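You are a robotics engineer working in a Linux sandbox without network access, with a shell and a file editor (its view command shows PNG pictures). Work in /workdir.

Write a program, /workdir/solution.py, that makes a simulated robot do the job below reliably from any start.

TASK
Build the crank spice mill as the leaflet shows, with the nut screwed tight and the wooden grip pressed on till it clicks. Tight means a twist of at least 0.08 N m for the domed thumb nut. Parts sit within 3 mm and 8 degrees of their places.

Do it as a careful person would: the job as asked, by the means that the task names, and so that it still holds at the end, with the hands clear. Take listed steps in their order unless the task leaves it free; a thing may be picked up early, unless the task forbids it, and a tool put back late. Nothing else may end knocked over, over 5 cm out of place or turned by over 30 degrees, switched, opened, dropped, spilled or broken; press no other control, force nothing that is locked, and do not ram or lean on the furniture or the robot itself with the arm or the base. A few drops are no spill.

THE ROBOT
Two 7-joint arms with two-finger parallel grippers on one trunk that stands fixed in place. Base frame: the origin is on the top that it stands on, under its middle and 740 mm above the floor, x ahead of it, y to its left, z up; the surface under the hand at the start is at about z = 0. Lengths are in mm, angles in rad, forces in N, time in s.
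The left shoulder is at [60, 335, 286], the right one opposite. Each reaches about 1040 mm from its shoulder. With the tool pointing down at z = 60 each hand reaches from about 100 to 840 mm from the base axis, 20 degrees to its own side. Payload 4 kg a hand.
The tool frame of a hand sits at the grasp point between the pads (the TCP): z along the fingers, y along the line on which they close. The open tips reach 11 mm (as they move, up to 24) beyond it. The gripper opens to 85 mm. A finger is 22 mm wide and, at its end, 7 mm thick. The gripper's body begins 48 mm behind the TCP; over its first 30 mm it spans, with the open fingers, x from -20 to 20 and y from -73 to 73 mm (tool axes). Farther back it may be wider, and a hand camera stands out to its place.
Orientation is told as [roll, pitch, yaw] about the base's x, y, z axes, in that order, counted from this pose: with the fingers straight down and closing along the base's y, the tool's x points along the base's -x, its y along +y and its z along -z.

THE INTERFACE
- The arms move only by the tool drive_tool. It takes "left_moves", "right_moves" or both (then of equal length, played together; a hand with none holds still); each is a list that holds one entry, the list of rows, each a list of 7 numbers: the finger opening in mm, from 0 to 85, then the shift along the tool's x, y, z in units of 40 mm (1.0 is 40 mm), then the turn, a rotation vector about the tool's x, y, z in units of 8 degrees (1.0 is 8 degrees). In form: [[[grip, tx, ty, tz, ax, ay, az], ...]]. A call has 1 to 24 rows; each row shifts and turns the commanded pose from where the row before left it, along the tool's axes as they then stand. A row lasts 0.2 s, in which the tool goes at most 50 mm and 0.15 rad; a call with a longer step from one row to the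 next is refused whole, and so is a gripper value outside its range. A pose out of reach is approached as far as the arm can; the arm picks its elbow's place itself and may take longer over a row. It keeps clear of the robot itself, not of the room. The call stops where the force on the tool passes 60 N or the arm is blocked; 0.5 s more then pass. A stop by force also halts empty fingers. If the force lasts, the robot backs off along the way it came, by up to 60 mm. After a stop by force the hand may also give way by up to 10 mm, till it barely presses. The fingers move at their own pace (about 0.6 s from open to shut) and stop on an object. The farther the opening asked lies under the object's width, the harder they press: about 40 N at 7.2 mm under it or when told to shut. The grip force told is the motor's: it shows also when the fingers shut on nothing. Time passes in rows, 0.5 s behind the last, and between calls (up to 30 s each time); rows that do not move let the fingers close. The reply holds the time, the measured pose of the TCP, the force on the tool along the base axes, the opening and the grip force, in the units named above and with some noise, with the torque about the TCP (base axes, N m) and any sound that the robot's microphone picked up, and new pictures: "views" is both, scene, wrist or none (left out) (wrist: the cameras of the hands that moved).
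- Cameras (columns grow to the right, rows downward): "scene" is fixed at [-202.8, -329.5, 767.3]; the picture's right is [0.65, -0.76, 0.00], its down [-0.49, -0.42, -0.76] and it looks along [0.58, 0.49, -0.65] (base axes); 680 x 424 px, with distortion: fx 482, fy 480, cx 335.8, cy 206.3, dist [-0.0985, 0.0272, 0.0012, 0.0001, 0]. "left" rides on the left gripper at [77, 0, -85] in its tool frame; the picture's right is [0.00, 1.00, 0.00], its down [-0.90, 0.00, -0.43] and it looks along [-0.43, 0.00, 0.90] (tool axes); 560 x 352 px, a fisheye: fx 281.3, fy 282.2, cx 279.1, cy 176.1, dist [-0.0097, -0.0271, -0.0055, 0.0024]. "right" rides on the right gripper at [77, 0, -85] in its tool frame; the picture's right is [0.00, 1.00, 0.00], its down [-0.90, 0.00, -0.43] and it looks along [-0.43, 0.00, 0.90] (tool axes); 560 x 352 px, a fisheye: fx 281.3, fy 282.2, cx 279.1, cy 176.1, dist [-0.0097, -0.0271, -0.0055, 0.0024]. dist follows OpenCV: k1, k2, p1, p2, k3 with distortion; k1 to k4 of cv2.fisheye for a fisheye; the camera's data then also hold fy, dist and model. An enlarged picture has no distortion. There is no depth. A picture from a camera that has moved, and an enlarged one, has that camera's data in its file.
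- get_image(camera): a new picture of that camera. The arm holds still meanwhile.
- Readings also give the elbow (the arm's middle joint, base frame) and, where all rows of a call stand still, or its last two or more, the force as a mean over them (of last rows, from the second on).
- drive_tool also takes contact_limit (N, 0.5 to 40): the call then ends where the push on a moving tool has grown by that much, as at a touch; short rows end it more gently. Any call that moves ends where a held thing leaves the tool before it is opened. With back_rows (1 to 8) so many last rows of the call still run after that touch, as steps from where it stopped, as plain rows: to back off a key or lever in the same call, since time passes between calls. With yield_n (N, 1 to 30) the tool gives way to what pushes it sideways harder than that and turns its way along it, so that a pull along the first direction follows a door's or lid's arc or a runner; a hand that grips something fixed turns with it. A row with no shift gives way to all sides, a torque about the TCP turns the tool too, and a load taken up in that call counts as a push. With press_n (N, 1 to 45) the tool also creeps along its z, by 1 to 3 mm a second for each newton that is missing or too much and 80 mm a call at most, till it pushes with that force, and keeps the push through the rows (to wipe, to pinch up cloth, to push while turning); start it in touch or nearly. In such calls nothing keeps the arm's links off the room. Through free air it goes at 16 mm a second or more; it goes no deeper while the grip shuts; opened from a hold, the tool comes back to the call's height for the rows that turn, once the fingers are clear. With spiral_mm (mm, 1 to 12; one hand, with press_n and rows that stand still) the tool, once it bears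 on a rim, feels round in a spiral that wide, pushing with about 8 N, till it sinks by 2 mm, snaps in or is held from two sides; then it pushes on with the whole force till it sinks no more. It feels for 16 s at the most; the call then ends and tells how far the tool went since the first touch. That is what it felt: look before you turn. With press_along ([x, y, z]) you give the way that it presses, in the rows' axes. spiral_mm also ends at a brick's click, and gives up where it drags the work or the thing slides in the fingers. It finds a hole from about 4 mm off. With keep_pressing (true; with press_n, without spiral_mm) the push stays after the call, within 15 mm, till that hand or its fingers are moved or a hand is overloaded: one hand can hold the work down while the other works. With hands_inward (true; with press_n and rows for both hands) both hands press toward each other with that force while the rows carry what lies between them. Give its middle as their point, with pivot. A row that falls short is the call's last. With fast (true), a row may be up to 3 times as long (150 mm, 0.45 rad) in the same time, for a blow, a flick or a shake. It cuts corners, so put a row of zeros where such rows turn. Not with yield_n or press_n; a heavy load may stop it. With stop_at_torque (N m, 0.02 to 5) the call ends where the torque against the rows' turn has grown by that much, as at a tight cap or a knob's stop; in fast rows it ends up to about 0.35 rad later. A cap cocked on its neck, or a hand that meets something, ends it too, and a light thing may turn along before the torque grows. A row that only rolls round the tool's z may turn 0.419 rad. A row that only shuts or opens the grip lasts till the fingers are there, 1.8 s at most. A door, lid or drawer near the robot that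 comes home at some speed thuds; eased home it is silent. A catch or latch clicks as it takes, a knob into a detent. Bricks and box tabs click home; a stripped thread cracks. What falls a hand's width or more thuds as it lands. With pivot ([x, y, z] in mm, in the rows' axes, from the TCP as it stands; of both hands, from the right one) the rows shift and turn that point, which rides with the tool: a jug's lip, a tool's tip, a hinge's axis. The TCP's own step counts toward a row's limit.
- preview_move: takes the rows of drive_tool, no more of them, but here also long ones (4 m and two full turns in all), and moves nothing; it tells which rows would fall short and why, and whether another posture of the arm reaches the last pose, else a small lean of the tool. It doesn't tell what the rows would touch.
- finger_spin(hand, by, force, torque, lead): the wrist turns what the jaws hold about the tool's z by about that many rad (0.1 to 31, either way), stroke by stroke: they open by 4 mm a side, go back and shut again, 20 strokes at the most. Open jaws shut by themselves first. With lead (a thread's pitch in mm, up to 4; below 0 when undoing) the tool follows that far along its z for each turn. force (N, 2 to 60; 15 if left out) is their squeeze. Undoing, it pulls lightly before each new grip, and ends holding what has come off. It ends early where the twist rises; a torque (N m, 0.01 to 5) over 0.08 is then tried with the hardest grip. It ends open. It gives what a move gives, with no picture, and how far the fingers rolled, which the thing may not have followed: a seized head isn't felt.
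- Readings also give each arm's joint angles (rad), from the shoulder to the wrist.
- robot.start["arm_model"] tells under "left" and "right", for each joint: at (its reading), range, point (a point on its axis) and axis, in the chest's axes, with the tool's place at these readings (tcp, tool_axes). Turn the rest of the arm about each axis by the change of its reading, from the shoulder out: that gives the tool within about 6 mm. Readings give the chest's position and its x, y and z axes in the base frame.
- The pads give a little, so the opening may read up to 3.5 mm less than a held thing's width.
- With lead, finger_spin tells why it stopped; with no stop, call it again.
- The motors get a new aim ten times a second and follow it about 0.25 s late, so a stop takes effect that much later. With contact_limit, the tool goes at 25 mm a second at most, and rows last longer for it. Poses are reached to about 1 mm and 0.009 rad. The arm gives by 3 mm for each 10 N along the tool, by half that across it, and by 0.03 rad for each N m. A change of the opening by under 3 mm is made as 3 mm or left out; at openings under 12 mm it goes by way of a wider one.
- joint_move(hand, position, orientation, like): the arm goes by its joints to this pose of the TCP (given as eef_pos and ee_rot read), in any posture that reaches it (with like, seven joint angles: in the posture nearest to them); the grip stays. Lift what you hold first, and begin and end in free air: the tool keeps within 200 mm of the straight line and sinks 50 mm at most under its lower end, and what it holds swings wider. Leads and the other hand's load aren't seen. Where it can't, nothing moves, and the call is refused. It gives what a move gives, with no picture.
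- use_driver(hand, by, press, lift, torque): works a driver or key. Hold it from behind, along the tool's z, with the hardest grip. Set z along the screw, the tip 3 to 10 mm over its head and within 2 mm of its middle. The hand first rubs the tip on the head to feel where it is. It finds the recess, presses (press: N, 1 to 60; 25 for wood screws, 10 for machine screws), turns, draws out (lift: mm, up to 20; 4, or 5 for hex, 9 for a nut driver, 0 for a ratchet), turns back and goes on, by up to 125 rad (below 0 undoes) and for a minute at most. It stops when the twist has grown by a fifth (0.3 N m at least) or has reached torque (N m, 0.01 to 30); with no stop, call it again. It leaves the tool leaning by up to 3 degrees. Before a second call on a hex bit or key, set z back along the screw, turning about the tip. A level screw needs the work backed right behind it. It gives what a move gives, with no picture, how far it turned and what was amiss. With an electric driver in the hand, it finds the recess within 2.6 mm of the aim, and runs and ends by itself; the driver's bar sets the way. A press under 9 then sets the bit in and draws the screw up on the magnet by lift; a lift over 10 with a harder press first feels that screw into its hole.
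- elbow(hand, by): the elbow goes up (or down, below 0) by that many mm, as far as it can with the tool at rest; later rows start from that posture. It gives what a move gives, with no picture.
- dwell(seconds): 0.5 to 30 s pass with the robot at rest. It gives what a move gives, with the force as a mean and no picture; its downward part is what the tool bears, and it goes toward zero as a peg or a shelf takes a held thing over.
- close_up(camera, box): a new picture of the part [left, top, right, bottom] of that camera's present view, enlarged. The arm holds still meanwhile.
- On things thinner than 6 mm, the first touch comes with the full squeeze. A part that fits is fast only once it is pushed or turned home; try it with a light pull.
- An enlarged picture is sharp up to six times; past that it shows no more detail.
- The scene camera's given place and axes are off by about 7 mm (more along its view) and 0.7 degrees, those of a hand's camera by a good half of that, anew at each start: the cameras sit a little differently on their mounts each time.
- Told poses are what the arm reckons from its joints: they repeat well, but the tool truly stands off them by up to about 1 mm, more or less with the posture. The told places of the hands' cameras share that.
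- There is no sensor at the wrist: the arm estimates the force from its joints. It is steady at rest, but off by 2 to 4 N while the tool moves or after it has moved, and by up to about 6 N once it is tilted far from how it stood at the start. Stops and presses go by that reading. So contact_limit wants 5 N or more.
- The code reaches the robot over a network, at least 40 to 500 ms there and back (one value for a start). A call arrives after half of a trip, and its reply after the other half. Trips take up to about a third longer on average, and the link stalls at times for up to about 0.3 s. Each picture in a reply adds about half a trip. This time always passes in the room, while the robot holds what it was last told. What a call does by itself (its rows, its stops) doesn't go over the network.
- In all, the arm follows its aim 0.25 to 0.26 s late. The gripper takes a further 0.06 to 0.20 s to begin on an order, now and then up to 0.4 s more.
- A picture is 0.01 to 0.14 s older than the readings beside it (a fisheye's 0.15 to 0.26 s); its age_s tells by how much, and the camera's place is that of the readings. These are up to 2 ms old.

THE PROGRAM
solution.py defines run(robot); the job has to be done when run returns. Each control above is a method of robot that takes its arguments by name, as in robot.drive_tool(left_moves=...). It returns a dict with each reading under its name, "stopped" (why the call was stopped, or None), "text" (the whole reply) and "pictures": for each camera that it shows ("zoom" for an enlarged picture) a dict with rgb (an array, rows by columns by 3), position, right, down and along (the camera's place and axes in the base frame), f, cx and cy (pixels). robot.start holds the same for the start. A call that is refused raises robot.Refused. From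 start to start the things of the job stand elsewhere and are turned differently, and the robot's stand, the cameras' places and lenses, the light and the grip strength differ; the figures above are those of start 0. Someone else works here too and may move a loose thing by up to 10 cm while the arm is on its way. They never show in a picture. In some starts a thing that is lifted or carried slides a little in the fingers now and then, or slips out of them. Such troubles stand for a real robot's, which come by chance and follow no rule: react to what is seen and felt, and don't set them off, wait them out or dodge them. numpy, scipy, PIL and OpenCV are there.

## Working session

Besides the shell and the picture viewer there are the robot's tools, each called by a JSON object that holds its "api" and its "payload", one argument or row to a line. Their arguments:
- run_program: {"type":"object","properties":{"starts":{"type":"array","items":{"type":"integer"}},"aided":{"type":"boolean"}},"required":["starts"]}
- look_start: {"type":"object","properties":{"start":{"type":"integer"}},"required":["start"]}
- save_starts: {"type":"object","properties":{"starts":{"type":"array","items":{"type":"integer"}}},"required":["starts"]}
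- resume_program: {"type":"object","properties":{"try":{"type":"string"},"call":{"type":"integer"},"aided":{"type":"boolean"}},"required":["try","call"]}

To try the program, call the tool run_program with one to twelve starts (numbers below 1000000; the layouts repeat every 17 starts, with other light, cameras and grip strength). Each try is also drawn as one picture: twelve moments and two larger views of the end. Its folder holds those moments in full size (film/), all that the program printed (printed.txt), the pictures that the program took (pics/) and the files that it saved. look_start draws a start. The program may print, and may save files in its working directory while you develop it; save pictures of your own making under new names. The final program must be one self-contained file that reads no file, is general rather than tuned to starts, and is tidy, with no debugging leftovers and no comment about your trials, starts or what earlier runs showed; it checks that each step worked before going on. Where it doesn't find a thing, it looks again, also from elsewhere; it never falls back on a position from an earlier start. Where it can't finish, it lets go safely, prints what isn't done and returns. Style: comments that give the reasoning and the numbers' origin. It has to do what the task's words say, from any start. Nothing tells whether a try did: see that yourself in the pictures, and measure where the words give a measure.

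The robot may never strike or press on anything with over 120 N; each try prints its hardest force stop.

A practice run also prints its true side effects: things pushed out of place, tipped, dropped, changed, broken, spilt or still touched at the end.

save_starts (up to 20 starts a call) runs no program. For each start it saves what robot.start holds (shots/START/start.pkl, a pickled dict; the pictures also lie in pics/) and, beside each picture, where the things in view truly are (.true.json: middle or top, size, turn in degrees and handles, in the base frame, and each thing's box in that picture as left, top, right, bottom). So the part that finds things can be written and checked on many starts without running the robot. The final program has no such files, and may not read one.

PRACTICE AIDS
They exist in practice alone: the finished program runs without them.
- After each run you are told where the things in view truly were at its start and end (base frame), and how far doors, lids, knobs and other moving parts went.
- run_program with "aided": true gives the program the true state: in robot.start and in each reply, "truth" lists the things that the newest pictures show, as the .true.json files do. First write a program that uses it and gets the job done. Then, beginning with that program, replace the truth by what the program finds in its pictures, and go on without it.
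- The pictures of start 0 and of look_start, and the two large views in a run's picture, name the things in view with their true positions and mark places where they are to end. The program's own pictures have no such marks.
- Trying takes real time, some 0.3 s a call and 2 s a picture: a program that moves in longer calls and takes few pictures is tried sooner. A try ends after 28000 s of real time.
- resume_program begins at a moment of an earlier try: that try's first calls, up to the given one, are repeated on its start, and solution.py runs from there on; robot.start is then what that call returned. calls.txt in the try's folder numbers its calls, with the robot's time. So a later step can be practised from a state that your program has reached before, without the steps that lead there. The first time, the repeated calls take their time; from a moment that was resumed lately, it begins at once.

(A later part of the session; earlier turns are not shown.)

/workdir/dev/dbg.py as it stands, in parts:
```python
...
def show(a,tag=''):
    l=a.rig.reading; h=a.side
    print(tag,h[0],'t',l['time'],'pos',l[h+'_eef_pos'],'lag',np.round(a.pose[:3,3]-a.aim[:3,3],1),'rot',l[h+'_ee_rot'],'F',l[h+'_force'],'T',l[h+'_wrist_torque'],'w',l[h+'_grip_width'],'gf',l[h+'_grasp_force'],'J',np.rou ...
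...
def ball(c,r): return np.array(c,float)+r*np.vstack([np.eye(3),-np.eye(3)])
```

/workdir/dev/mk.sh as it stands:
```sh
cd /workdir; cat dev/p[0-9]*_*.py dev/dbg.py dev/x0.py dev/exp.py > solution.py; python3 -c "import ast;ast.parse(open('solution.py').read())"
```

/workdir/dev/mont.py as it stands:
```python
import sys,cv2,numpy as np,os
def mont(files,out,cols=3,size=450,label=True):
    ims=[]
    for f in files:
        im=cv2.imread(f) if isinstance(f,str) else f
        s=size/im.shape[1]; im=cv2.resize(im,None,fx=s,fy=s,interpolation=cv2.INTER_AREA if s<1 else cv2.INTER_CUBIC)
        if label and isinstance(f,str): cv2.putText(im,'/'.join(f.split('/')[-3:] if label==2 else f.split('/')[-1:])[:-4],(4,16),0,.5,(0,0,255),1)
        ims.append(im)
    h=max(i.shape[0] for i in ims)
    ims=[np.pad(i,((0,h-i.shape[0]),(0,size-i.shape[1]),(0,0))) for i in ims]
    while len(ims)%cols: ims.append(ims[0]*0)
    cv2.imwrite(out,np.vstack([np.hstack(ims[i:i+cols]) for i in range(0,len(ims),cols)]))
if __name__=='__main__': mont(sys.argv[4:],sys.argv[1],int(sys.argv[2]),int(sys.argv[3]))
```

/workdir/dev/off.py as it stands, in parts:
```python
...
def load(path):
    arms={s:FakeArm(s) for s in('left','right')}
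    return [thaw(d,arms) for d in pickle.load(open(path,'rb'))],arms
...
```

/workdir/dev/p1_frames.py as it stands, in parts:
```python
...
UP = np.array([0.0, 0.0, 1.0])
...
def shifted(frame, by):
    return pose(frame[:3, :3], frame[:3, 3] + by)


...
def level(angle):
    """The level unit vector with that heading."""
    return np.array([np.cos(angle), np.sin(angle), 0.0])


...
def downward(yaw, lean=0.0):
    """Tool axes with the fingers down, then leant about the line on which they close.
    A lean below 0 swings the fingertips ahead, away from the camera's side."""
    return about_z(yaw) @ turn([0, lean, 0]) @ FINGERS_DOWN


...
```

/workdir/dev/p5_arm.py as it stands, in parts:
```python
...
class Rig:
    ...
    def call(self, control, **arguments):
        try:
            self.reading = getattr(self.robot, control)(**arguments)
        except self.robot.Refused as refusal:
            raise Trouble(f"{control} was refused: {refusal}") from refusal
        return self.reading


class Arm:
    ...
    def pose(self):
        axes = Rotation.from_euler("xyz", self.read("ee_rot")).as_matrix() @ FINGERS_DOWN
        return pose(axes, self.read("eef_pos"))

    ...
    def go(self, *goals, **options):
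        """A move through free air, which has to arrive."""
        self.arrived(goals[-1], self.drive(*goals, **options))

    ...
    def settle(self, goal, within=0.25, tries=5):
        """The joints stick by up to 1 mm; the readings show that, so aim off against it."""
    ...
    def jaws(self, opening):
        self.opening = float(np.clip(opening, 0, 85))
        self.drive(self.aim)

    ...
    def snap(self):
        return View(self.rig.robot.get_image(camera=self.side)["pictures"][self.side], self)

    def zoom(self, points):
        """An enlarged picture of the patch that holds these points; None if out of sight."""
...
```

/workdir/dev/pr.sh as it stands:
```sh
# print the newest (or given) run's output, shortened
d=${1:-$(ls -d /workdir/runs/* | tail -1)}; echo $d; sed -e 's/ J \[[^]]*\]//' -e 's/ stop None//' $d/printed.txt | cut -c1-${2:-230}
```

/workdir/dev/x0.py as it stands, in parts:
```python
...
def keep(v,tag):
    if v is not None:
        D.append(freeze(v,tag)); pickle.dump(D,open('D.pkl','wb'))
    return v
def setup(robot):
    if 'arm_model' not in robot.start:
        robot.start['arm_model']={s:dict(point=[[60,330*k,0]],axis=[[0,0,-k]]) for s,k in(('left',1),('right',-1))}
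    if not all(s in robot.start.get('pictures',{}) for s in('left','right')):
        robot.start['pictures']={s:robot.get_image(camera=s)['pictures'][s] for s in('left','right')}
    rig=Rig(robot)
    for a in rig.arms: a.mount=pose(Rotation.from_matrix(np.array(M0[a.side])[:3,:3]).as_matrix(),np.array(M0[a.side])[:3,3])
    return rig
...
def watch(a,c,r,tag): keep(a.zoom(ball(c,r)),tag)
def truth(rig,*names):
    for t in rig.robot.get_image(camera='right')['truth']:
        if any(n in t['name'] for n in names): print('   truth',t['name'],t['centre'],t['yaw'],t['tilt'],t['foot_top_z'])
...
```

```bash
cd /workdir/dev; cat dbg.py x0.py exp.py sheet.py off.py
```

```text
import pickle
np.set_printoptions(suppress=True,precision=2,linewidth=200)
def show(a,tag=''):
    l=a.rig.reading; h=a.side
    print(tag,h[0],'t',l['time'],'pos',l[h+'_eef_pos'],'lag',np.round(a.pose[:3,3]-a.aim[:3,3],1),'rot',l[h+'_ee_rot'],'F',l[h+'_force'],'T',l[h+'_wrist_torque'],'w',l[h+'_grip_width'],'gf',l[h+'_grasp_force'],'J',np.round(l[h+'_joint angles'],2),'stop',l['stopped'])
def freeze(v,tag=None):
    ok,b=cv2.imencode('.png',v.rgb)
    return dict(tag=tag,png=b.tobytes(),focal=v.focal,centre=v.centre,lens=v.lens,dist=v.dist,told=v.told,side=v.arm.side if v.arm else None,tool=v.tool,opening=v.opening,mount=v.arm.mount.copy() if v.arm else None)
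def ball(c,r): return np.array(c,float)+r*np.vstack([np.eye(3),-np.eye(3)])

M0={'left': [[-0.00664, -0.9023, -0.43115, 78.91759], [0.99997, -0.00383, -0.00737, -4.02634], [0.005, -0.43119, 0.9023, -84.57169], [0.0, 0.0, 0.0, 1.0]], 'right': [[0.00492, -0.90446, -0.42663, 75.29078], [0.99999, 0.00414, 0.00277, 3.80689], [-0.00074, -0.42664, 0.90447, -86.34743], [0.0, 0.0, 0.0, 1.0]]}
D=[]
def desc(F): return f"{F[:3,3]} {np.degrees(Rotation.from_matrix(F[:3,:3]).as_euler('xyz'))}"
def keep(v,tag):
    if v is not None:
        D.append(freeze(v,tag)); pickle.dump(D,open('D.pkl','wb'))
    return v
def setup(robot):
    if 'arm_model' not in robot.start:
        robot.start['arm_model']={s:dict(point=[[60,330*k,0]],axis=[[0,0,-k]]) for s,k in(('left',1),('right',-1))}
    if not all(s in robot.start.get('pictures',{}) for s in('left','right')):
        robot.start['pictures']={s:robot.get_image(camera=s)['pictures'][s] for s in('left','right')}
    rig=Rig(robot)
    for a in rig.arms: a.mount=pose(Rotation.from_matrix(np.array(M0[a.side])[:3,:3]).as_matrix(),np.array(M0[a.side])[:3,3])
    return rig
def measure(a,name,F,yaw,free,slants=(.05,.5),d=220,h=200,shape=None,others=(),doubt=2):
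    sh=shape or SHAPES[name]; c=carry(F,sh.middle); V=[]
    for k,sl in enumerate(slants):
        a.travel(a.looking_at(c,d,yaw,sl),h if k==0 else 0); V.append(keep(a.zoom(ball(c,sh.reach+8)),name))
    f=fit(sh,F,V,free,doubt,others); print('measure',name,desc(f.frame),f.shares); return f.frame
def inhand(a,name,G,free=(0,1),shape=None):
    sh=shape or SHAPES[name]; F=a.pose@G; v=keep(a.zoom(ball(carry(F,sh.middle),sh.reach+4)),'held '+name)
    f=fit(sh,F,[v],free,1.5,axes=a.pose[:3,:3]); G2=inverse(a.pose)@f.frame
    print('inhand',name,desc(inverse(G)@G2),f.shares); return G2
def watch(a,c,r,tag): keep(a.zoom(ball(c,r)),tag)
def truth(rig,*names):
    for t in rig.robot.get_image(camera='right')['truth']:
        if any(n in t['name'] for n in names): print('   truth',t['name'],t['centre'],t['yaw'],t['tilt'],t['foot_top_z'])
def take(a,tool,opening,tag,up=60,squeeze=0):
    a.jaws(opening); a.travel(shifted(tool,UP*up)); a.go(shifted(tool,UP*12),rest=1); a.settle(shifted(tool,UP*12))
    print(a.drive(shifted(a.aim,-UP*12),step=4,contact_limit=8,rest=1)); a.settle(tool); show(a,tag+' down')
    a.jaws(squeeze); show(a,tag+' shut')
def lower(a,by,tag,step=1.5,limit=6):
    r=a.drive(shifted(a.aim,-UP*by),step=step,contact_limit=limit,rest=2); show(a,tag); return r
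TIP=Shape([rod(4,100,125.5,1), square(2.95,125.5,135.8), rod(2.5,135.8,146.6,1)],spacing=.6)
def thread_on(a,w,name,G,top,seat,yaw,c,step=1.5):
    """hover, measure tip, lower"""
    sh=SHAPES[name]; Ry=about_z(yaw-heading((a.pose@G)[:3,0])+heading(-a.pose[:3,0]))
    P=pose(Ry@(a.pose@G)[:3,:3],top); P=pose(turn_onto(P[:3,2],UP)@P[:3,:3],top+UP*4)
    goal=P@inverse(G)
    a.travel(shifted(goal,level(yaw)*(sh.high[0]*.5+8)+UP*6)); G=inhand(a,name,G)
    F=pose(about_z(np.radians(-81)),top-UP*146.6); v=keep(a.zoom(ball(top-UP*12,22)),'tip')
    f=fit(TIP,F,[v],SLIDE+SWIVEL,1.5,others=[(sh,a.pose@G)]); print('tip',desc(f.frame),f.shares)
    P[:2,3]=f.frame[:2,3]; goal=P@inverse(G)
    a.go(goal,rest=1); a.settle(goal); watch(w,top,40,'w')
    d=top[2]+4-seat
    if not lower(a,d-4,name+' mid',step=2.5): lower(a,6,name+' in',step=1)
    print('foot',(a.pose@G)[:3,3]); watch(w,top-UP*30,70,'w')
def run(robot):
    rig=setup(robot); L,R=rig.left,rig.right; R.opening=0; L.jaws(85)
    c=np.array([433.4,170.7,0]); top=c+UP*197.8
    G=inverse(pose(downward(0),[0,0,24.5]))@pose(turn([0,-.04,0]),[1.2,0,.4])
    F=pose(about_z(-.3),[250,20,4])
    R.travel(shifted(F,UP*8)@inverse(G),120); lower(R,9,'set',step=1); R.jaws(28); R.go(shifted(R.aim,UP*50)); truth(rig,'crank arm'); R.jaws(50)
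    F=measure(R,'crank',F,np.pi-.3,range(6),slants=(.2,.5),d=200,h=0)
    take(R,F@pose(downward(np.pi),[0,0,1+tip_reach(18)]),28,'crank'); G=inverse(R.pose)@F
    R.go(shifted(R.aim,UP*30),step=10,rest=1); inhand(R,'crank',G,range(6)); G=inhand(R,'crank',G,(0,1,5)); truth(rig,'crank arm')
    P=pose(about_z(np.radians(-80)),top+UP*4); goal=P@inverse(G)
    R.travel(goal@pose(None,[-30,20,-6])); inhand(R,'crank',G,range(6))
    v=keep(R.zoom(ball(top-UP*12,18)),'tip'); f=fit(TIP,pose(P[:3,:3],top-UP*146.6),[v],SLIDE+SWIVEL,1.5,others=[(SHAPES['crank'],R.pose@G)]); print('tip',desc(f.frame),f.shares)
    goal=shifted(f.frame,UP*150.6)@inverse(G); R.go(goal,rest=1); R.settle(goal); watch(L,top,25,'w')
    if not lower(R,12,'on thread',step=1.5):
        R.settle(shifted(goal,-UP*12)); watch(L,top-UP*10,25,'w'); keep(R.zoom(ball(top-UP*5,18)),'w'); lower(R,13,'on square',step=.7)
    print('foot',(R.pose@G)[:3,3]); watch(L,top-UP*10,25,'w'); keep(R.zoom(ball(top-UP*10,18)),'w')
    R.jaws(28); R.go(shifted(R.aim,UP*40)); truth(rig,'crank arm','spindle','body'); watch(L,top-UP*10,60,'w'); R.jaws(38)
    F=measure(R,'nut',pose(None,[360,-88,4]),3.3,SLIDE+LIFT,d=200,h=240,doubt=3)
    take(R,F@pose(downward(3.3),[0,0,2+tip_reach(24)]),38,'nut'); G=inverse(R.pose)@F
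    R.go(shifted(R.aim,UP*30),rest=1); inhand(R,'nut',G,range(5)); G=inhand(R,'nut',G)
    R.travel(pose(downward(3.6,0),[400,110,255])); watch(L,(R.pose@G)[:3,3],20,'under')
    thread_on(R,L,'nut',G,top,186,4.2,c)
    show(R,'end')
"""python3 dev/sheet.py run tagprefix cols size [first last] -> /tmp/a.png"""
exec(open('/workdir/dev/off.py').read())
run=sorted(glob.glob(f'/workdir/runs/{sys.argv[1]}*'))[-1]
V,arms=load(run+'/D.pkl'); ims=[]
tags=sys.argv[2].split(',')
for i,v in enumerate(V):
    if any(v.tag.startswith(t) for t in tags):
        im=np.uint8(255*(v.rgb[:,:,::-1]/255.)**.7).copy(); cv2.putText(im,f'{i} {v.tag}',(4,22),0,.8,(0,0,255),2); ims.append(im)
if len(sys.argv)>5: ims=ims[int(sys.argv[5]):int(sys.argv[6])]
mont(ims,'/tmp/a.png',int(sys.argv[3]),int(sys.argv[4]))
"""offline helpers"""
import sys,pickle,os,time,glob,json,types
sys.path.insert(0,'/workdir/dev')
from mont import mont
for _f in sorted(glob.glob('/workdir/dev/p[0-9]*_*.py')): exec(compile(open(_f).read(),_f,'exec'))
np.set_printoptions(suppress=True,precision=2,linewidth=200)
class FakeArm:
    def __init__(s,side): s.side=side; s.mount=NOMINAL_MOUNT.copy()
def thaw(d,arms):
    rgb=cv2.imdecode(np.frombuffer(d['png'],np.uint8),1); t=d['told']
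    pic=dict(rgb=rgb,f=d['focal'][0],fy=d['focal'][1],cx=d['centre'][0],cy=d['centre'][1],model=d['lens'],dist=d['dist'],right=t[:3,0],down=t[:3,1],along=t[:3,2],position=t[:3,3])
    a=arms.get(d['side'])
    if a: a.pose=d['tool']; a.width=d['opening']
    v=View(pic,a); v.tag=d['tag']; v.side=d['side']; v.used_mount=d['mount']; return v
def load(path):
    arms={s:FakeArm(s) for s in('left','right')}
    return [thaw(d,arms) for d in pickle.load(open(path,'rb'))],arms
def overlay(v,shape,frame,others=(),gamma=.7,im=None,col=(0,255,0)):
    if im is None: im=np.uint8(255*(v.rgb[:,:,::-1]/255.)**gamma).copy()
    p,d=visible_edges(shape,frame,v,others)
    for q in v.project(p): cv2.circle(im,tuple(np.int32(q*16)),14,col,-1,cv2.LINE_AA,4)
    return im
def section(v,frame,rr,zz,s=12,gamma=.7,step=5):
    """picture warped onto the plane through the frame's z axis that faces the camera (or a given heading)"""
    e=carry(inverse(frame),v.camera[:3,3]); side=level(heading(e)+np.pi/2)
    return plane(v,frame,np.zeros(3),side,UP,(-rr,rr),zz,s,gamma,step)
def plane(v,frame,o,a,b,ar,br,s=12,gamma=.7,step=5):
    A,B=np.meshgrid(np.arange(ar[0],ar[1],1/s),np.arange(br[1],br[0],-1/s))
    im=sample(v.rgb,v.project(carry(frame,np.array(o)+A[...,None]*np.array(a)+B[...,None]*np.array(b))))[:,:,::-1]
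    im=np.uint8(255*(im/255.)**gamma).copy()
    for x in range(int(np.ceil(ar[0]/step)*step),int(ar[1]),step):
        c=int(round((x-ar[0])*s)); im[::3,c]=(0,255,0) if x%(2*step) else (255,255,0)
        if x%(2*step)==0: cv2.putText(im,str(x),(c+2,12),0,.42,(0,0,255),1)
    for y in range(int(np.ceil(br[0]/step)*step),int(br[1]),step):
        r=min(im.shape[0]-1,int(round((br[1]-y)*s))); im[r,::3]=(0,255,0) if y%(2*step) else (255,255,0)
        if y%(2*step)==0: cv2.putText(im,str(y),(2,r-2),0,.42,(0,0,255),1)
    return im
def hcat(ims):
    h=max(i.shape[0] for i in ims); return np.hstack([np.pad(i,((0,h-i.shape[0]),(0,4),(0,0))) for i in ims])
def vcat(ims):
    w=max(i.shape[1] for i in ims); return np.vstack([np.pad(i,((0,4),(0,w-i.shape[1]),(0,0))) for i in ims])
def desc(F): return f"{F[:3,3]} {np.degrees(Rotation.from_matrix(F[:3,:3]).as_euler('xyz'))}"
def load2(run):
    V,arms=load(sorted(glob.glob(f'/workdir/runs/{run}*'))[-1]+'/D.pkl')
    for v in V:
        if v.arm: v.arm.mount=v.used_mount
    return V,arms
```

```bash
cd /workdir; cat > dev/exp.py <<'E'
def run(robot):
    rig=setup(robot); L,R=rig.left,rig.right; R.opening=0
    c=np.array([433.4,170.7,0]); top=c+UP*197.8
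    show(R,'start'); truth(rig,'crank arm','spindle','body','nut'); watch(L,top-UP*10,60,'w')
    for k in range(6):
        r=rig.call('finger_spin',hand='right',by=12.0,force=15,torque=0.12,lead=0.8); print(r['text']); R.aim=R.pose; R.opening=R.width
        show(R,'spin'); truth(rig,'crank arm','spindle','body','nut'); watch(L,top-UP*10,60,'w')
E
sh dev/mk.sh
```

```text
(no output)
```

{"api": "resume_program", "payload": {
  "try": "014_start0",
  "call": 453,
  "aided": true
}}

```text
start 0: the program ran to its end; ended at 950 s after 22 calls; force stops 0; side effects: none; picture: runs/015_start0/film.png
truly, at the start (base frame, mm): mill body middle [433.0, 171.0, 43.0], turned -81.0 degrees; grounds drawer middle [266.0, 397.0, 24.0], turned -94.0 degrees; ring burr middle [274.0, 537.0, 19.0], turned 164.0 degrees; burr spindle middle [445.0, 384.0, 78.0], turned -94.0 degrees; brass hopper middle [383.0, 489.0, 29.0], turned -94.0 degrees; hopper cover middle [260.0, 6.0, 17.0], turned -94.0 degrees; spacer collar middle [367.0, 25.0, 10.0], turned -94.0 degrees; setting ring middle [363.0, -30.0, 9.0], turned -94.0 degrees; crank arm middle [490.0, -120.0, 22.0], turned -68.0 degrees; domed thumb nut middle [360.0, -88.0, 14.0], turned -94.0 degrees; crank grip middle [226.0, -95.0, 21.0], turned -46.0 degrees; crank tray middle [338.0, -29.0, 7.0], turned -94.0 degrees; burr tray middle [349.0, 441.0, 8.0], turned -94.0 degrees; leaflet middle [624.0, 164.0, 133.0], turned -90.0 degrees
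truly, at the end (base frame, mm): mill body middle [434.0, 171.0, 43.0], turned -81.0 degrees; grounds drawer middle [414.0, 167.0, 32.0], turned -81.0 degrees; burr spindle middle [435.0, 171.0, 125.0], turned -16.0 degrees; brass hopper middle [435.0, 171.0, 111.0], turned 59.0 degrees; hopper cover middle [436.0, 172.0, 143.0], turned -58.0 degrees; spacer collar middle [436.0, 172.0, 162.0], turned -67.0 degrees; setting ring middle [436.0, 172.0, 173.0], turned -84.0 degrees; crank arm middle [474.0, 160.0, 186.0], turned -16.0 degrees; domed thumb nut middle [437.0, 171.0, 200.0], turned -175.0 degrees; crank grip middle [226.0, -94.0, 21.0], turned -46.0 degrees; leaflet middle [624.0, 164.0, 133.0], turned -90.0 degrees; burr tray middle [349.0, 441.0, 8.0], turned -94.0 degrees; crank tray middle [338.0, -28.0, 7.0], turned -94.0 degrees
eft_eef_pos: [437.5, 327.2, 234.4]
left_ee_rot: [0.0, -1.1, -1.569]
left_force: [1.2, 0.1, 5.2]
left_mean force: [1.26, 0.07, 5.18]
left_wrist_torque: [0.82, 0.22, -0.2]
left_grip_width: 84.7
left_grasp_force: 0.1
left_joint angles: [-0.623, 0.674, 0.01, 1.766, -0.808, 1.566, -0.546]
left_elbow: [270.0, 486.9, 615.0]
right_eef_pos: [437.0, 172.6, 218.9]
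right_ee_rot: [0.014, 0.01, 1.353]
right_force: [-0.5, -0.3, -0.9]
right_mean force: [-0.49, -0.22, -0.89]
right_wrist_torque: [0.0, -0.19, -0.09]
right_grip_width: 35.5
right_grasp_force: 0.1
right_joint angles: [1.051, 0.873, 0.36, 0.813, -0.279, 1.508, -2.58]
right_elbow: [226.1, -52.0, 555.0]
chest position: [-0.0, 0.0, 285.8]
chest axes: [[1.0, 0.0, 0.0], [0.0, 1.0, 0.0], [0.0, 0.0, 1.0]]
fingers rolled: 12.008
strokes: 5
spin r t 892.5 pos [437.0, 172.6, 218.9] lag [0. 0. 0.] rot [0.014, 0.01, 1.353] F [-0.5, -0.3, -0.9] T [0.0, -0.19, -0.09] w 35.5 gf 0.1 J [ 1.05  0.87  0.36  0.81 -0.28  1.51 -2.58] stop None
   truth mill body [433.0, 171.0, 43.0] -81.0 0 [0.0, 86.0]
   truth burr spindle [434.0, 172.0, 125.0] 126.0 1 [51.0, 198.0]
   truth crank arm [412.0, 205.0, 186.0] 126.0 10 [165.0, 207.0]
   truth domed thumb nut [436.0, 173.0, 201.0] 153.0 1 [190.0, 211.0]
time: 949.7
left_eef_pos: [437.5, 327.2, 234.4]
left_ee_rot: [0.0, -1.1, -1.569]
left_force: [1.0, -0.1, 5.1]
left_mean force: [1.14, -0.06, 5.21]
left_wrist_torque: [0.84, 0.2, -0.15]
left_grip_width: 84.7
left_grasp_force: 0.1
left_joint angles: [-0.623, 0.674, 0.01, 1.766, -0.808, 1.566, -0.546]
left_elbow: [270.0, 486.9, 615.0]
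right_eef_pos: [436.2, 171.8, 217.7]
right_ee_rot: [0.004, 0.003, 1.92]
right_force: [-0.3, -2.3, 2.0]
right_mean force: [-0.19, -2.33, 1.97]
right_wrist_torque: [0.23, -0.14, -0.15]
right_grip_width: 35.5
right_grasp_force: 0.1
right_joint angles: [1.021, 0.852, 0.258, 0.843, -0.194, 1.47, -2.051]
right_elbow: [231.0, -62.0, 561.8]
chest position: [-0.0, 0.0, 285.8]
chest axes: [[1.0, 0.0, 0.0], [0.0, 1.0, 0.0], [0.0, 0.0, 1.0]]
fingers rolled: 12.008
strokes: 5
spin r t 949.7 pos [436.2, 171.8, 217.7] lag [0. 0. 0.] rot [0.004, 0.003, 1.92] F [-0.3, -2.3, 2.0] T [0.23, -0.14, -0.15] w 35.5 gf 0.1 J [ 1.02  0.85  0.26  0.84 -0.19  1.47 -2.05] stop None
   truth mill body [434.0, 171.0, 43.0] -81.0 0 [0.0, 86.0]
   truth burr spindle [435.0, 171.0, 125.0] -16.0 1 [51.0, 199.0]
   truth crank arm [474.0, 160.0, 186.0] -16.0 10 [166.0, 206.0]
   truth domed thumb nut [437.0, 171.0, 200.0] -175.0 1 [190.0, 211.0]
```

```bash
cd /workdir; grep -v -E "^(left|right|chest)_?" runs/015_start0/printed.txt | sed -e 's/ J \[[^]]*\]//' | cut -c1-220; python3 dev/sheet.py 015 w 4 400
```

```text
start r t 622.2 pos [434.9, 170.9, 217.8] lag [0. 0. 0.] rot [-0.001, 0.003, -1.471] F [0.3, 0.4, 1.8] T [-0.02, 0.06, -0.01] w 23.3 gf 40.2 stop stopped in row 6 (right hand): the force on the tool changed by as much as
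   truth mill body [433.0, 171.0, 43.0] -81.0 0 [0.0, 86.0]
   truth burr spindle [434.0, 171.0, 125.0] -81.0 1 [51.0, 198.0]
   truth crank arm [442.0, 133.0, 187.0] -81.0 8 [168.0, 205.0]
   truth domed thumb nut [435.0, 172.0, 202.0] -8.0 1 [192.0, 212.0]
time: 671.1
fingers rolled: 12.008
strokes: 5
spin r t 671.1 pos [434.0, 169.4, 217.5] lag [0. 0. 0.] rot [0.012, 0.0, 2.243] F [1.7, -1.3, -2.6] T [0.12, 0.23, 0.07] w 35.5 gf 0.1 stop None
   truth mill body [433.0, 171.0, 43.0] -81.0 0 [0.0, 86.0]
   truth burr spindle [434.0, 171.0, 125.0] 107.0 0 [51.0, 198.0]
   truth crank arm [422.0, 209.0, 186.0] 107.0 10 [166.0, 206.0]
   truth domed thumb nut [434.0, 171.0, 202.0] 25.0 0 [192.0, 212.0]
time: 728.8
fingers rolled: 12.008
strokes: 5
spin r t 728.8 pos [434.1, 170.5, 217.6] lag [0. 0. 0.] rot [0.005, -0.004, 2.803] F [-1.2, 0.5, 0.0] T [-0.09, -0.16, -0.12] w 35.5 gf 0.1 stop None
   truth mill body [433.0, 171.0, 43.0] -81.0 0 [0.0, 86.0]
   truth burr spindle [434.0, 171.0, 125.0] -77.0 0 [51.0, 198.0]
   truth crank arm [442.0, 132.0, 186.0] -77.0 10 [166.0, 207.0]
   truth domed thumb nut [434.0, 170.0, 202.0] 56.0 0 [192.0, 212.0]
time: 786.2
fingers rolled: 12.008
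strokes: 6
spin r t 786.2 pos [433.5, 171.9, 217.9] lag [0. 0. 0.] rot [0.005, -0.019, -2.918] F [-0.2, -0.9, 0.2] T [0.05, -0.12, -0.07] w 35.5 gf 0.0 stop None
   truth mill body [433.0, 171.0, 43.0] -81.0 0 [0.0, 86.0]
   truth burr spindle [433.0, 172.0, 125.0] 88.0 1 [51.0, 198.0]
   truth crank arm [435.0, 212.0, 186.0] 88.0 11 [165.0, 207.0]
   truth domed thumb nut [434.0, 173.0, 201.0] 88.0 1 [191.0, 212.0]
time: 844.0
fingers rolled: 12.008
strokes: 6
spin r t 844.0 pos [436.3, 172.0, 218.1] lag [0. 0. 0.] rot [-0.012, -0.028, -2.351] F [0.1, -2.2, -0.2] T [0.22, -0.05, 0.02] w 35.5 gf 0.0 stop None
   truth mill body [433.0, 171.0, 43.0] -81.0 0 [0.0, 86.0]
   truth burr spindle [434.0, 171.0, 125.0] -125.0 0 [51.0, 198.0]
   truth crank arm [411.0, 139.0, 186.0] -125.0 10 [166.0, 207.0]
   truth domed thumb nut [434.0, 171.0, 201.0] 121.0 0 [191.0, 211.0]
time: 892.5
fingers rolled: 12.008
strokes: 5
spin r t 892.5 pos [437.0, 172.6, 218.9] lag [0. 0. 0.] rot [0.014, 0.01, 1.353] F [-0.5, -0.3, -0.9] T [0.0, -0.19, -0.09] w 35.5 gf 0.1 stop None
   truth mill body [433.0, 171.0, 43.0] -81.0 0 [0.0, 86.0]
   truth burr spindle [434.0, 172.0, 125.0] 126.0 1 [51.0, 198.0]
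   truth crank arm [412.0, 205.0, 186.0] 126.0 10 [165.0, 207.0]
   truth domed thumb nut [436.0, 173.0, 201.0] 153.0 1 [190.0, 211.0]
time: 949.7
fingers rolled: 12.008
strokes: 5
spin r t 949.7 pos [436.2, 171.8, 217.7] lag [0. 0. 0.] rot [0.004, 0.003, 1.92] F [-0.3, -2.3, 2.0] T [0.23, -0.14, -0.15] w 35.5 gf 0.1 stop None
   truth mill body [434.0, 171.0, 43.0] -81.0 0 [0.0, 86.0]
   truth burr spindle [435.0, 171.0, 125.0] -16.0 1 [51.0, 199.0]
   truth crank arm [474.0, 160.0, 186.0] -16.0 10 [166.0, 206.0]
   truth domed thumb nut [437.0, 171.0, 200.0] -175.0 1 [190.0, 211.0]
```

View /tmp/a.png

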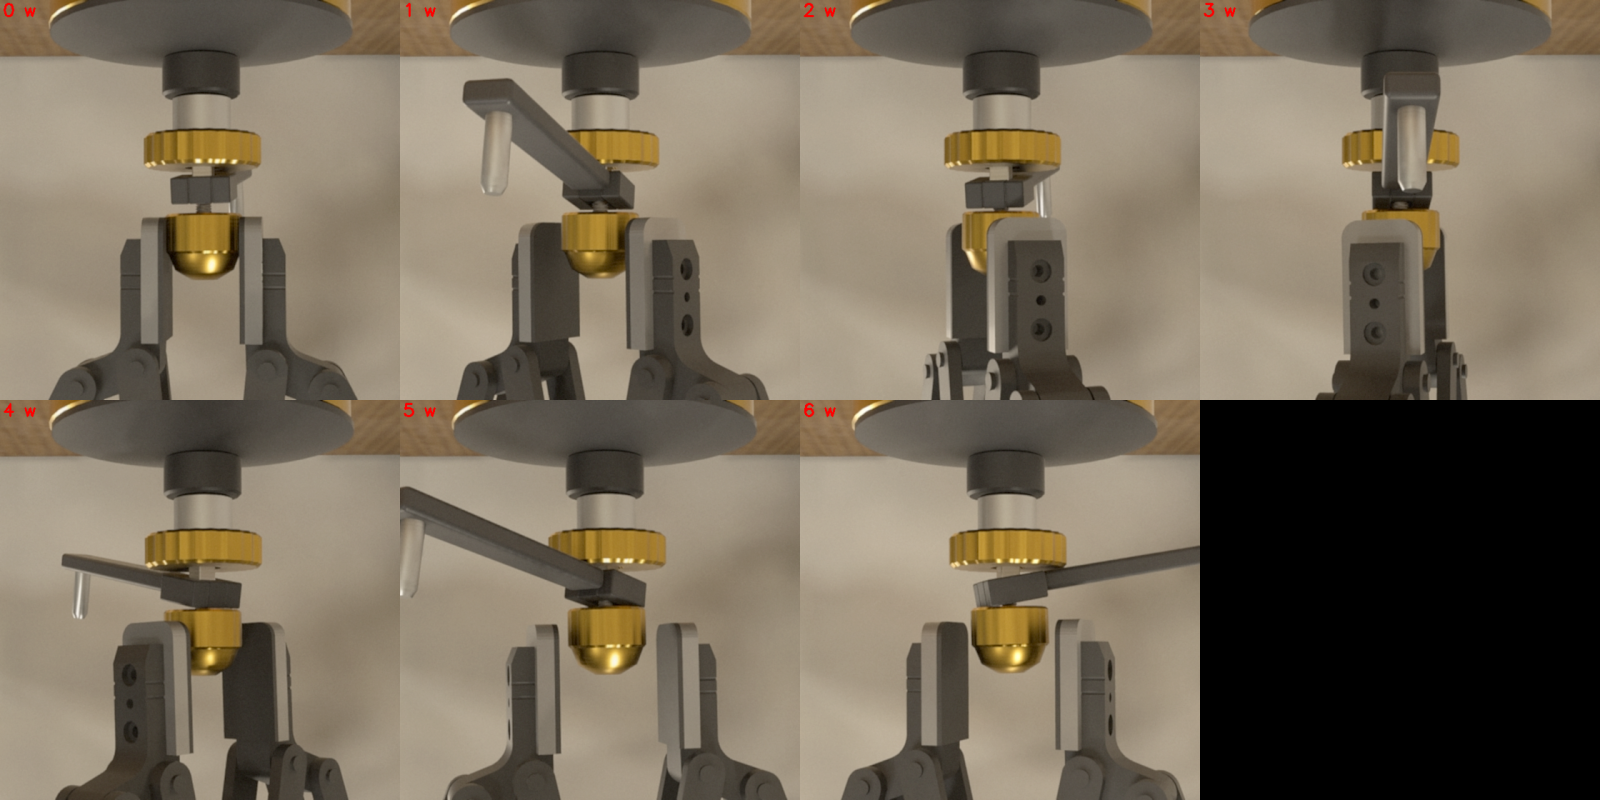

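```bash
cd /workdir; cat > dev/exp.py <<'E'
def tr(rig,name):
    return [t for t in rig.robot.get_image(camera='right')['truth'] if name in t['name']][0]
def brief(r): print(' | '.join(l for l in r['text'].split('\n') if not l.startswith(('left_','right_','chest'))))
def run(robot):
    rig=setup(robot); L,R=rig.left,rig.right; R.opening=0
    c=np.array([433.4,170.7,0]); top=c+UP*197.8
    show(R,'start'); 
    r=rig.call('finger_spin',hand='right',by=4.0,force=15,torque=0.12,lead=0.8); brief(r); R.aim=R.pose; R.opening=R.width
    yaw=np.radians(tr(rig,'crank arm')['yaw']); print('crank yaw',np.degrees(yaw))
    fork=pose(downward(yaw+np.pi,-1.45),c+level(yaw)*88+UP*177)
    L.jaws(40); L.go(shifted(fork,level(yaw)*60),rest=1); L.go(fork,step=10,rest=1); L.settle(fork); L.jaws(17); show(L,'fork'); watch(L,top-UP*10,60,'w')
    keep(R.snap(),'w')
    for k in range(7):
        r=rig.call('finger_spin',hand='right',by=12.0,force=15,torque=0.15,lead=0.8); brief(r); R.aim=R.pose; R.opening=R.width
        show(R,'spin'); show(L,'fork'); truth(rig,'crank arm','spindle','body','nut'); watch(L,top-UP*10,30,'w')
        if r['stopped'] or r['fingers rolled']<11: break
    print(r.keys())
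E
sh dev/mk.sh
```

```text
(no output)
```

{"api": "resume_program", "payload": {
  "try": "014_start0",
  "call": 453,
  "aided": true
}}

```text
start 0: the program ran to its end; ended at 834 s after 27 calls; force stops 0; side effects: sm crank is still touched; picture: runs/016_start0/film.png
truly, at the start (base frame, mm): mill body middle [433.0, 171.0, 43.0], turned -81.0 degrees; grounds drawer middle [266.0, 397.0, 24.0], turned -94.0 degrees; ring burr middle [274.0, 537.0, 19.0], turned 164.0 degrees; burr spindle middle [445.0, 384.0, 78.0], turned -94.0 degrees; brass hopper middle [383.0, 489.0, 29.0], turned -94.0 degrees; hopper cover middle [260.0, 6.0, 17.0], turned -94.0 degrees; spacer collar middle [367.0, 25.0, 10.0], turned -94.0 degrees; setting ring middle [363.0, -30.0, 9.0], turned -94.0 degrees; crank arm middle [490.0, -120.0, 22.0], turned -68.0 degrees; domed thumb nut middle [360.0, -88.0, 14.0], turned -94.0 degrees; crank grip middle [226.0, -95.0, 21.0], turned -46.0 degrees; crank tray middle [338.0, -29.0, 7.0], turned -94.0 degrees; burr tray middle [349.0, 441.0, 8.0], turned -94.0 degrees; leaflet middle [624.0, 164.0, 133.0], turned -90.0 degrees
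truly, at the end (base frame, mm): mill body middle [433.0, 171.0, 43.0], turned -81.0 degrees; grounds drawer middle [414.0, 167.0, 32.0], turned -81.0 degrees; brass hopper middle [433.0, 171.0, 111.0], turned 59.0 degrees; hopper cover middle [432.0, 171.0, 143.0], turned -59.0 degrees; spacer collar middle [432.0, 171.0, 162.0], turned -59.0 degrees; setting ring middle [432.0, 170.0, 173.0], turned -61.0 degrees; crank arm middle [420.0, 208.0, 189.0], turned 107.0 degrees; domed thumb nut middle [431.0, 171.0, 197.0], turned 175.0 degrees; crank grip middle [226.0, -94.0, 21.0], turned -46.0 degrees; leaflet middle [624.0, 164.0, 133.0], turned -90.0 degrees; burr tray middle [349.0, 441.0, 8.0], turned -94.0 degrees; crank tray middle [338.0, -28.0, 7.0], turned -94.0 degrees
12.008 | strokes: 5
spin r t 761.2 pos [432.6, 171.7, 215.2] lag [0. 0. 0.] rot [-0.007, -0.004, 1.974] F [-0.9, -2.9, -1.8] T [0.36, -0.08, -0.03] w 35.5 gf 0.1 J [ 1.03  0.84  0.27  0.89 -0.2   1.43 -1.99] stop None
fork l t 761.2 pos [402.8, 253.5, 177.5] lag [-0.4  0.3 -0.1] rot [-0.005, -1.448, -1.209] F [1.5, -0.7, 2.2] T [0.45, 0.23, -0.48] w 17.0 gf 0.0 J [-0.8   0.96 -0.08  2.27 -1.19  1.35  0.06] stop None
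   truth mill body [433.0, 171.0, 43.0] -81.0 0 [0.0, 86.0]
   truth crank arm [421.0, 209.0, 187.0] 108.0 7 [169.0, 205.0]
   truth domed thumb nut [433.0, 171.0, 199.0] -167.0 0 [189.0, 209.0]
time: 817.7 | fingers rolled: 12.008 | strokes: 5
spin r t 817.7 pos [432.0, 170.3, 213.7] lag [0. 0. 0.] rot [-0.017, 0.007, 2.541] F [0.7, -1.0, -0.8] T [-0.01, -0.01, -0.1] w 35.5 gf 0.1 J [ 0.99  0.82  0.14  0.91 -0.1   1.4  -1.48] stop None
fork l t 817.7 pos [402.8, 253.5, 177.5] lag [-0.4  0.3 -0.1] rot [-0.005, -1.448, -1.209] F [1.5, -0.7, 2.4] T [0.45, 0.24, -0.46] w 17.0 gf 0.1 J [-0.8   0.96 -0.08  2.27 -1.19  1.35  0.06] stop None
   truth mill body [433.0, 171.0, 43.0] -81.0 0 [0.0, 86.0]
   truth crank arm [421.0, 208.0, 189.0] 108.0 4 [174.0, 204.0]
   truth domed thumb nut [433.0, 171.0, 198.0] -133.0 0 [188.0, 208.0]
time: 832.9 | fingers rolled: 0.838 | strokes: 2 | stopped: the twist at the wrist rose to the torque asked for
spin r t 832.9 pos [430.3, 170.3, 213.6] lag [0. 0. 0.] rot [-0.021, 0.004, 2.404] F [0.8, -0.2, 0.2] T [0.0, 0.06, 0.06] w 35.9 gf 0.0 J [ 1.    0.81  0.17  0.92 -0.12  1.39 -1.61] stop the twist at the wrist rose to the torque asked for
fork l t 832.9 pos [402.8, 253.5, 177.5] lag [-0.4  0.3 -0.1] rot [-0.005, -1.448, -1.209] F [0.6, -0.7, 2.0] T [0.31, 0.24, -0.26] w 17.0 gf 0.1 J [-0.8   0.96 -0.08  2.27 -1.19  1.35  0.06] stop the twist at the wrist rose to the torque asked for
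   truth mill body [433.0, 171.0, 43.0] -81.0 0 [0.0, 86.0]
   truth crank arm [420.0, 208.0, 189.0] 107.0 2 [175.0, 203.0]
   truth domed thumb nut [431.0, 171.0, 197.0] 175.0 1 [187.0, 208.0]
dict_keys(['stopped', 'text', 'time', 'left_eef_pos', 'left_ee_rot', 'left_force', 'left_mean force', 'left_wrist_torque', 'left_grip_width', 'left_grasp_force', 'left_joint angles', 'left_elbow', 'right_eef_pos', 'right_ee_rot', 'right_force', 'right_mean force', 'right_wrist_torque', 'right_grip_width', 'right_grasp_force', 'right_joint angles', 'right_elbow', 'chest position', 'chest axes', 'fingers rolled', 'strokes', 'truth', 'pictures'])
```

```bash
cd /workdir; sh dev/pr.sh "" 400; python3 dev/sheet.py 016 w 4 400
```

```text
/workdir/runs/016_start0
start r t 622.2 pos [434.9, 170.9, 217.8] lag [0. 0. 0.] rot [-0.001, 0.003, -1.471] F [0.3, 0.4, 1.8] T [-0.02, 0.06, -0.01] w 23.3 gf 40.2 stop stopped in row 6 (right hand): the force on the tool changed by as much as was asked; the commanded pose now lies on the row's line, as far along as the tool got
time: 642.4 | fingers rolled: 3.997 | strokes: 3
crank yaw 110.0
fork l t 654.6 pos [402.7, 253.5, 177.5] lag [-0.5  0.3 -0.1] rot [-0.007, -1.449, -1.208] F [1.7, -0.6, 2.5] T [0.45, 0.24, -0.52] w 17.0 gf 0.0
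time: 703.2 | fingers rolled: 12.008 | strokes: 5
spin r t 703.2 pos [433.1, 171.0, 215.8] lag [0. 0. 0.] rot [0.003, 0.005, 1.408] F [-0.5, 0.3, -0.5] T [-0.01, -0.14, -0.11] w 35.5 gf 0.1
fork l t 703.2 pos [402.8, 253.5, 177.5] lag [-0.4  0.3 -0.1] rot [-0.005, -1.448, -1.209] F [1.5, -0.6, 2.3] T [0.43, 0.23, -0.48] w 17.0 gf 0.0
   truth mill body [433.0, 171.0, 43.0] -81.0 0 [0.0, 86.0]
   truth crank arm [421.0, 209.0, 186.0] 108.0 10 [166.0, 206.0]
   truth domed thumb nut [433.0, 171.0, 201.0] 159.0 0 [190.0, 211.0]
time: 761.2 | fingers rolled: 12.008 | strokes: 5
spin r t 761.2 pos [432.6, 171.7, 215.2] lag [0. 0. 0.] rot [-0.007, -0.004, 1.974] F [-0.9, -2.9, -1.8] T [0.36, -0.08, -0.03] w 35.5 gf 0.1
fork l t 761.2 pos [402.8, 253.5, 177.5] lag [-0.4  0.3 -0.1] rot [-0.005, -1.448, -1.209] F [1.5, -0.7, 2.2] T [0.45, 0.23, -0.48] w 17.0 gf 0.0
   truth mill body [433.0, 171.0, 43.0] -81.0 0 [0.0, 86.0]
   truth crank arm [421.0, 209.0, 187.0] 108.0 7 [169.0, 205.0]
   truth domed thumb nut [433.0, 171.0, 199.0] -167.0 0 [189.0, 209.0]
time: 817.7 | fingers rolled: 12.008 | strokes: 5
spin r t 817.7 pos [432.0, 170.3, 213.7] lag [0. 0. 0.] rot [-0.017, 0.007, 2.541] F [0.7, -1.0, -0.8] T [-0.01, -0.01, -0.1] w 35.5 gf 0.1
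fork l t 817.7 pos [402.8, 253.5, 177.5] lag [-0.4  0.3 -0.1] rot [-0.005, -1.448, -1.209] F [1.5, -0.7, 2.4] T [0.45, 0.24, -0.46] w 17.0 gf 0.1
   truth mill body [433.0, 171.0, 43.0] -81.0 0 [0.0, 86.0]
   truth crank arm [421.0, 208.0, 189.0] 108.0 4 [174.0, 204.0]
   truth domed thumb nut [433.0, 171.0, 198.0] -133.0 0 [188.0, 208.0]
time: 832.9 | fingers rolled: 0.838 | strokes: 2 | stopped: the twist at the wrist rose to the torque asked for
spin r t 832.9 pos [430.3, 170.3, 213.6] lag [0. 0. 0.] rot [-0.021, 0.004, 2.404] F [0.8, -0.2, 0.2] T [0.0, 0.06, 0.06] w 35.9 gf 0.0 stop the twist at the wrist rose to the torque asked for
fork l t 832.9 pos [402.8, 253.5, 177.5] lag [-0.4  0.3 -0.1] rot [-0.005, -1.448, -1.209] F [0.6, -0.7, 2.0] T [0.31, 0.24, -0.26] w 17.0 gf 0.1 stop the twist at the wrist rose to the torque asked for
   truth mill body [433.0, 171.0, 43.0] -81.0 0 [0.0, 86.0]
   truth crank arm [420.0, 208.0, 189.0] 107.0 2 [175.0, 203.0]
   truth domed thumb nut [431.0, 171.0, 197.0] 175.0 1 [187.0, 208.0]
dict_keys(['stopped', 'text', 'time', 'left_eef_pos', 'left_ee_rot', 'left_force', 'left_mean force', 'left_wrist_torque', 'left_grip_width', 'left_grasp_force', 'left_joint angles', 'left_elbow', 'right_eef_pos', 'right_ee_rot', 'right_force', 'right_mean force', 'right_wrist_torque', 'right_grip_width', 'right_grasp_force', 'right_joint angles', 'right_elbow', 'chest position', 'chest axes', 'fi
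```

View /tmp/a.png

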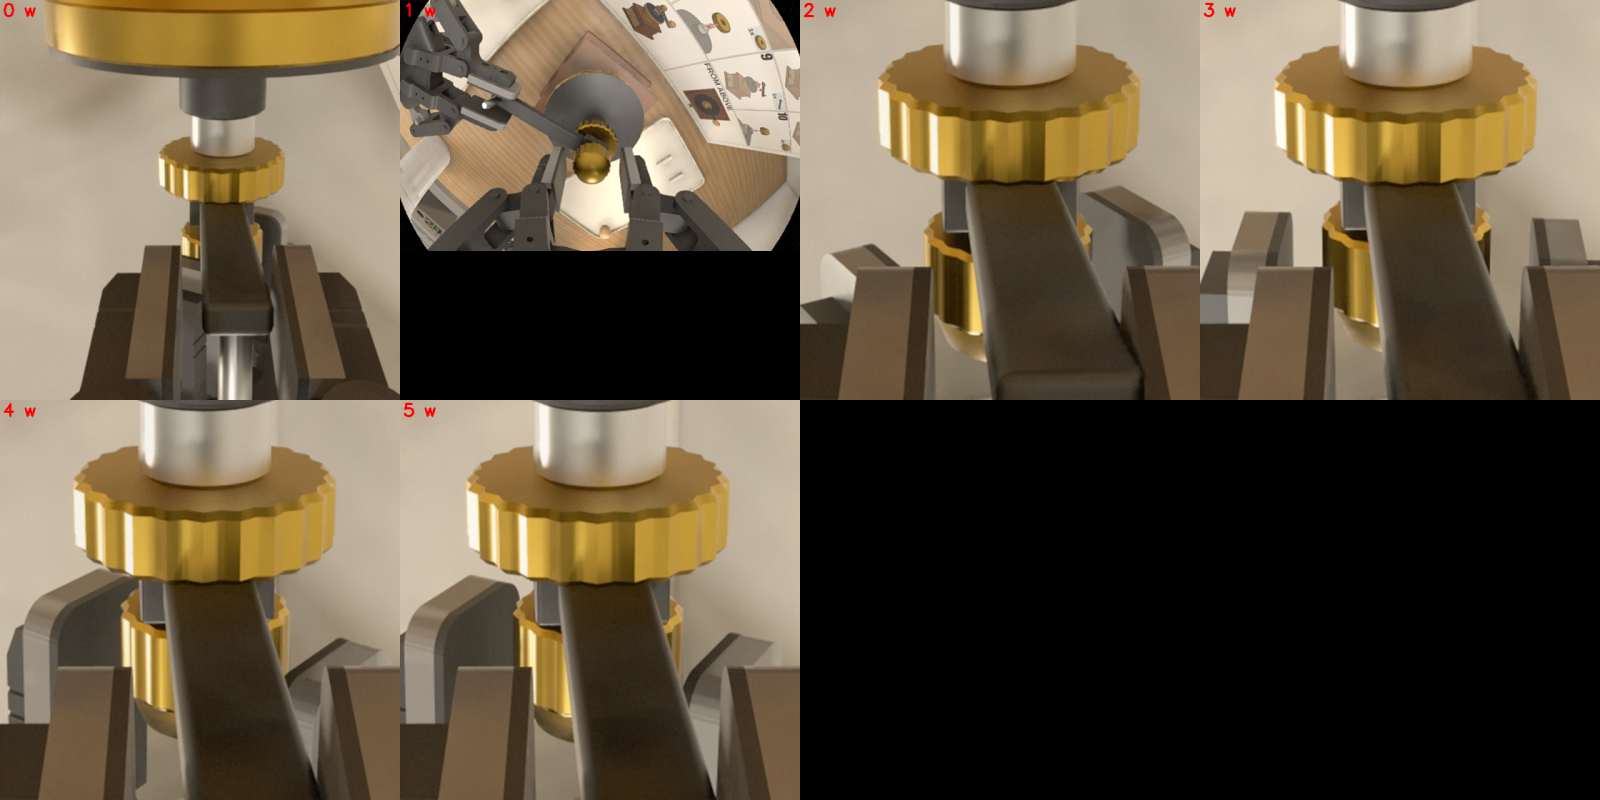

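```bash
cd /workdir; cat runs/016_start0/calls.txt | tail -30; ls runs/016_start0; python3 -c "
import json;print(json.dumps(json.load(open('shots/0/pics/'+sorted(__import__('os').listdir('shots/0/pics'))[-1])),indent=0)[:1500])"; ls shots/0 shots/0/pics
```

```text
451 618.1 s close_up
452 620.3 s drive_tool
453 622.2 s drive_tool
454 622.4 s get_image
455 622.6 s get_image
456 642.4 s finger_spin
457 642.5 s get_image
458 644.0 s drive_tool
459 645.7 s drive_tool
460 647.8 s drive_tool
461 648.9 s drive_tool
462 650.0 s drive_tool
463 651.1 s drive_tool
464 652.3 s drive_tool
465 653.4 s drive_tool
466 654.6 s drive_tool
467 654.8 s close_up
468 655.1 s get_image
469 703.2 s finger_spin
470 703.4 s get_image
471 703.7 s close_up
472 761.2 s finger_spin
473 761.4 s get_image
474 761.7 s close_up
475 817.7 s finger_spin
476 817.9 s get_image
477 818.2 s close_up
478 832.9 s finger_spin
479 833.1 s get_image
480 833.4 s close_up
D.pkl
calls.txt
film
film.png
pics
printed.txt
solution.py
{
"time_s": 0.0,
"things": [
{
"name": "mill body",
"centre": [
433.0,
171.0,
43.0
],
"size": [
125.0,
125.0,
86.0
],
"yaw": -81.0,
"tilt": 0,
"foot_top_z": [
0.0,
86.0
],
"box": [
311,
180,
384,
255
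]
},
{
"name": "grounds drawer",
"centre": [
266.0,
397.0,
24.0
],
"size": [
88.0,
112.0,
39.0
],
"yaw": -94.0,
"tilt": 0,
"foot_top_z": [
4.0,
43.0
],
"box": [
202,
193,
257,
237
]
},
{
"name": "ring burr",
"centre": [
274.0,
537.0,
19.0
],
"size": [
52.0,
52.0,
30.0
],
"yaw": 164.0,
"tilt": 0,
"foot_top_z": [
4.0,
34.0
],
"box": [
182,
178,
205,
199
]
},
{
"name": "burr spindle",
"centre": [
445.0,
384.0,
78.0
],
"size": [
28.0,
28.0,
147.0
],
"yaw": -94.0,
"tilt": 0,
"foot_top_z": [
5.0,
152.0
],
"box": [
281,
139,
292,
187
]
},
{
"name": "brass hopper",
"centre": [
383.0,
489.0,
29.0
],
"size": [
92.0,
92.0,
50.0
],
"yaw": -94.0,
"tilt": 0,
"foot_top_z": [
4.0,
54.0
],
"box": [
220,
156,
257,
189
]
},
{
"name": "hopper cover",
"centre": [
260.0,
6.0,
17.0
],
"size": [
92.0,
92.0,
26.0
],
"yaw": -94.0,
"tilt": 0,
"foot_top_z": [
4.0,
30.0
],
"box": [
332,
290,
380,
329
]
},
{
"name": "spacer collar",
"centre": [
367.0,
25.0,
10.0
],
"size": [
18.0,
18.0,
12.0
],
"yaw": -94.0,
"tilt": 0,
"foot_top_z": [
4.0,
16.0
],
"box": [
377,
269,
386,
279
]
},
{
"name": "setting ring",
"centre": [
363.0,
-30.0,
9.0
],
"size": [
36.0,
36.0,
10.0
],
"yaw": -94.0,
"tilt": 0,
"foot_top_z": [
4.0,
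14.0
],
"box": [
393,
280,
411,
297
]
},
{
"name": "crank arm",
"centre": [
490.0,
-120.0,
22.0
],
shots/0:
pics
start.pkl

shots/0/pics:
000_left.json
000_left.png
000_left.true.json
000_right.json
000_right.png
000_right.true.json
000_scene.json
000_scene.png
000_scene.true.json
```

```bash
cd /workdir; cat >> dev/x0.py <<'E'
def tr(rig,name):
    return [t for t in rig.robot.get_image(camera='right')['truth'] if name in t['name']][0]
def brief(r): print(' | '.join(l for l in r['text'].split('\n') if not l.startswith(('left_','right_','chest'))))
E
cat > dev/exp.py <<'E'
def run(robot):
    rig=setup(robot); L,R=rig.left,rig.right; R.opening=R.width; L.opening=17
    c=np.array([433.4,170.7,0]); top=c+UP*197.8
    for tq in (.1,.15,.15,.2,.3,.45,.6,.9,1.4):
        r=rig.call('finger_spin',hand='right',by=2.0,force=15,torque=tq,lead=0.8); print('TORQUE',tq); brief(r); R.aim=R.pose; R.opening=R.width
        show(R,'spin'); show(L,'fork'); truth(rig,'crank arm','spindle','body','nut','hopper'); keep(R.zoom(ball(top,25)),'w')
E
sh dev/mk.sh
```

```text
(no output)
```

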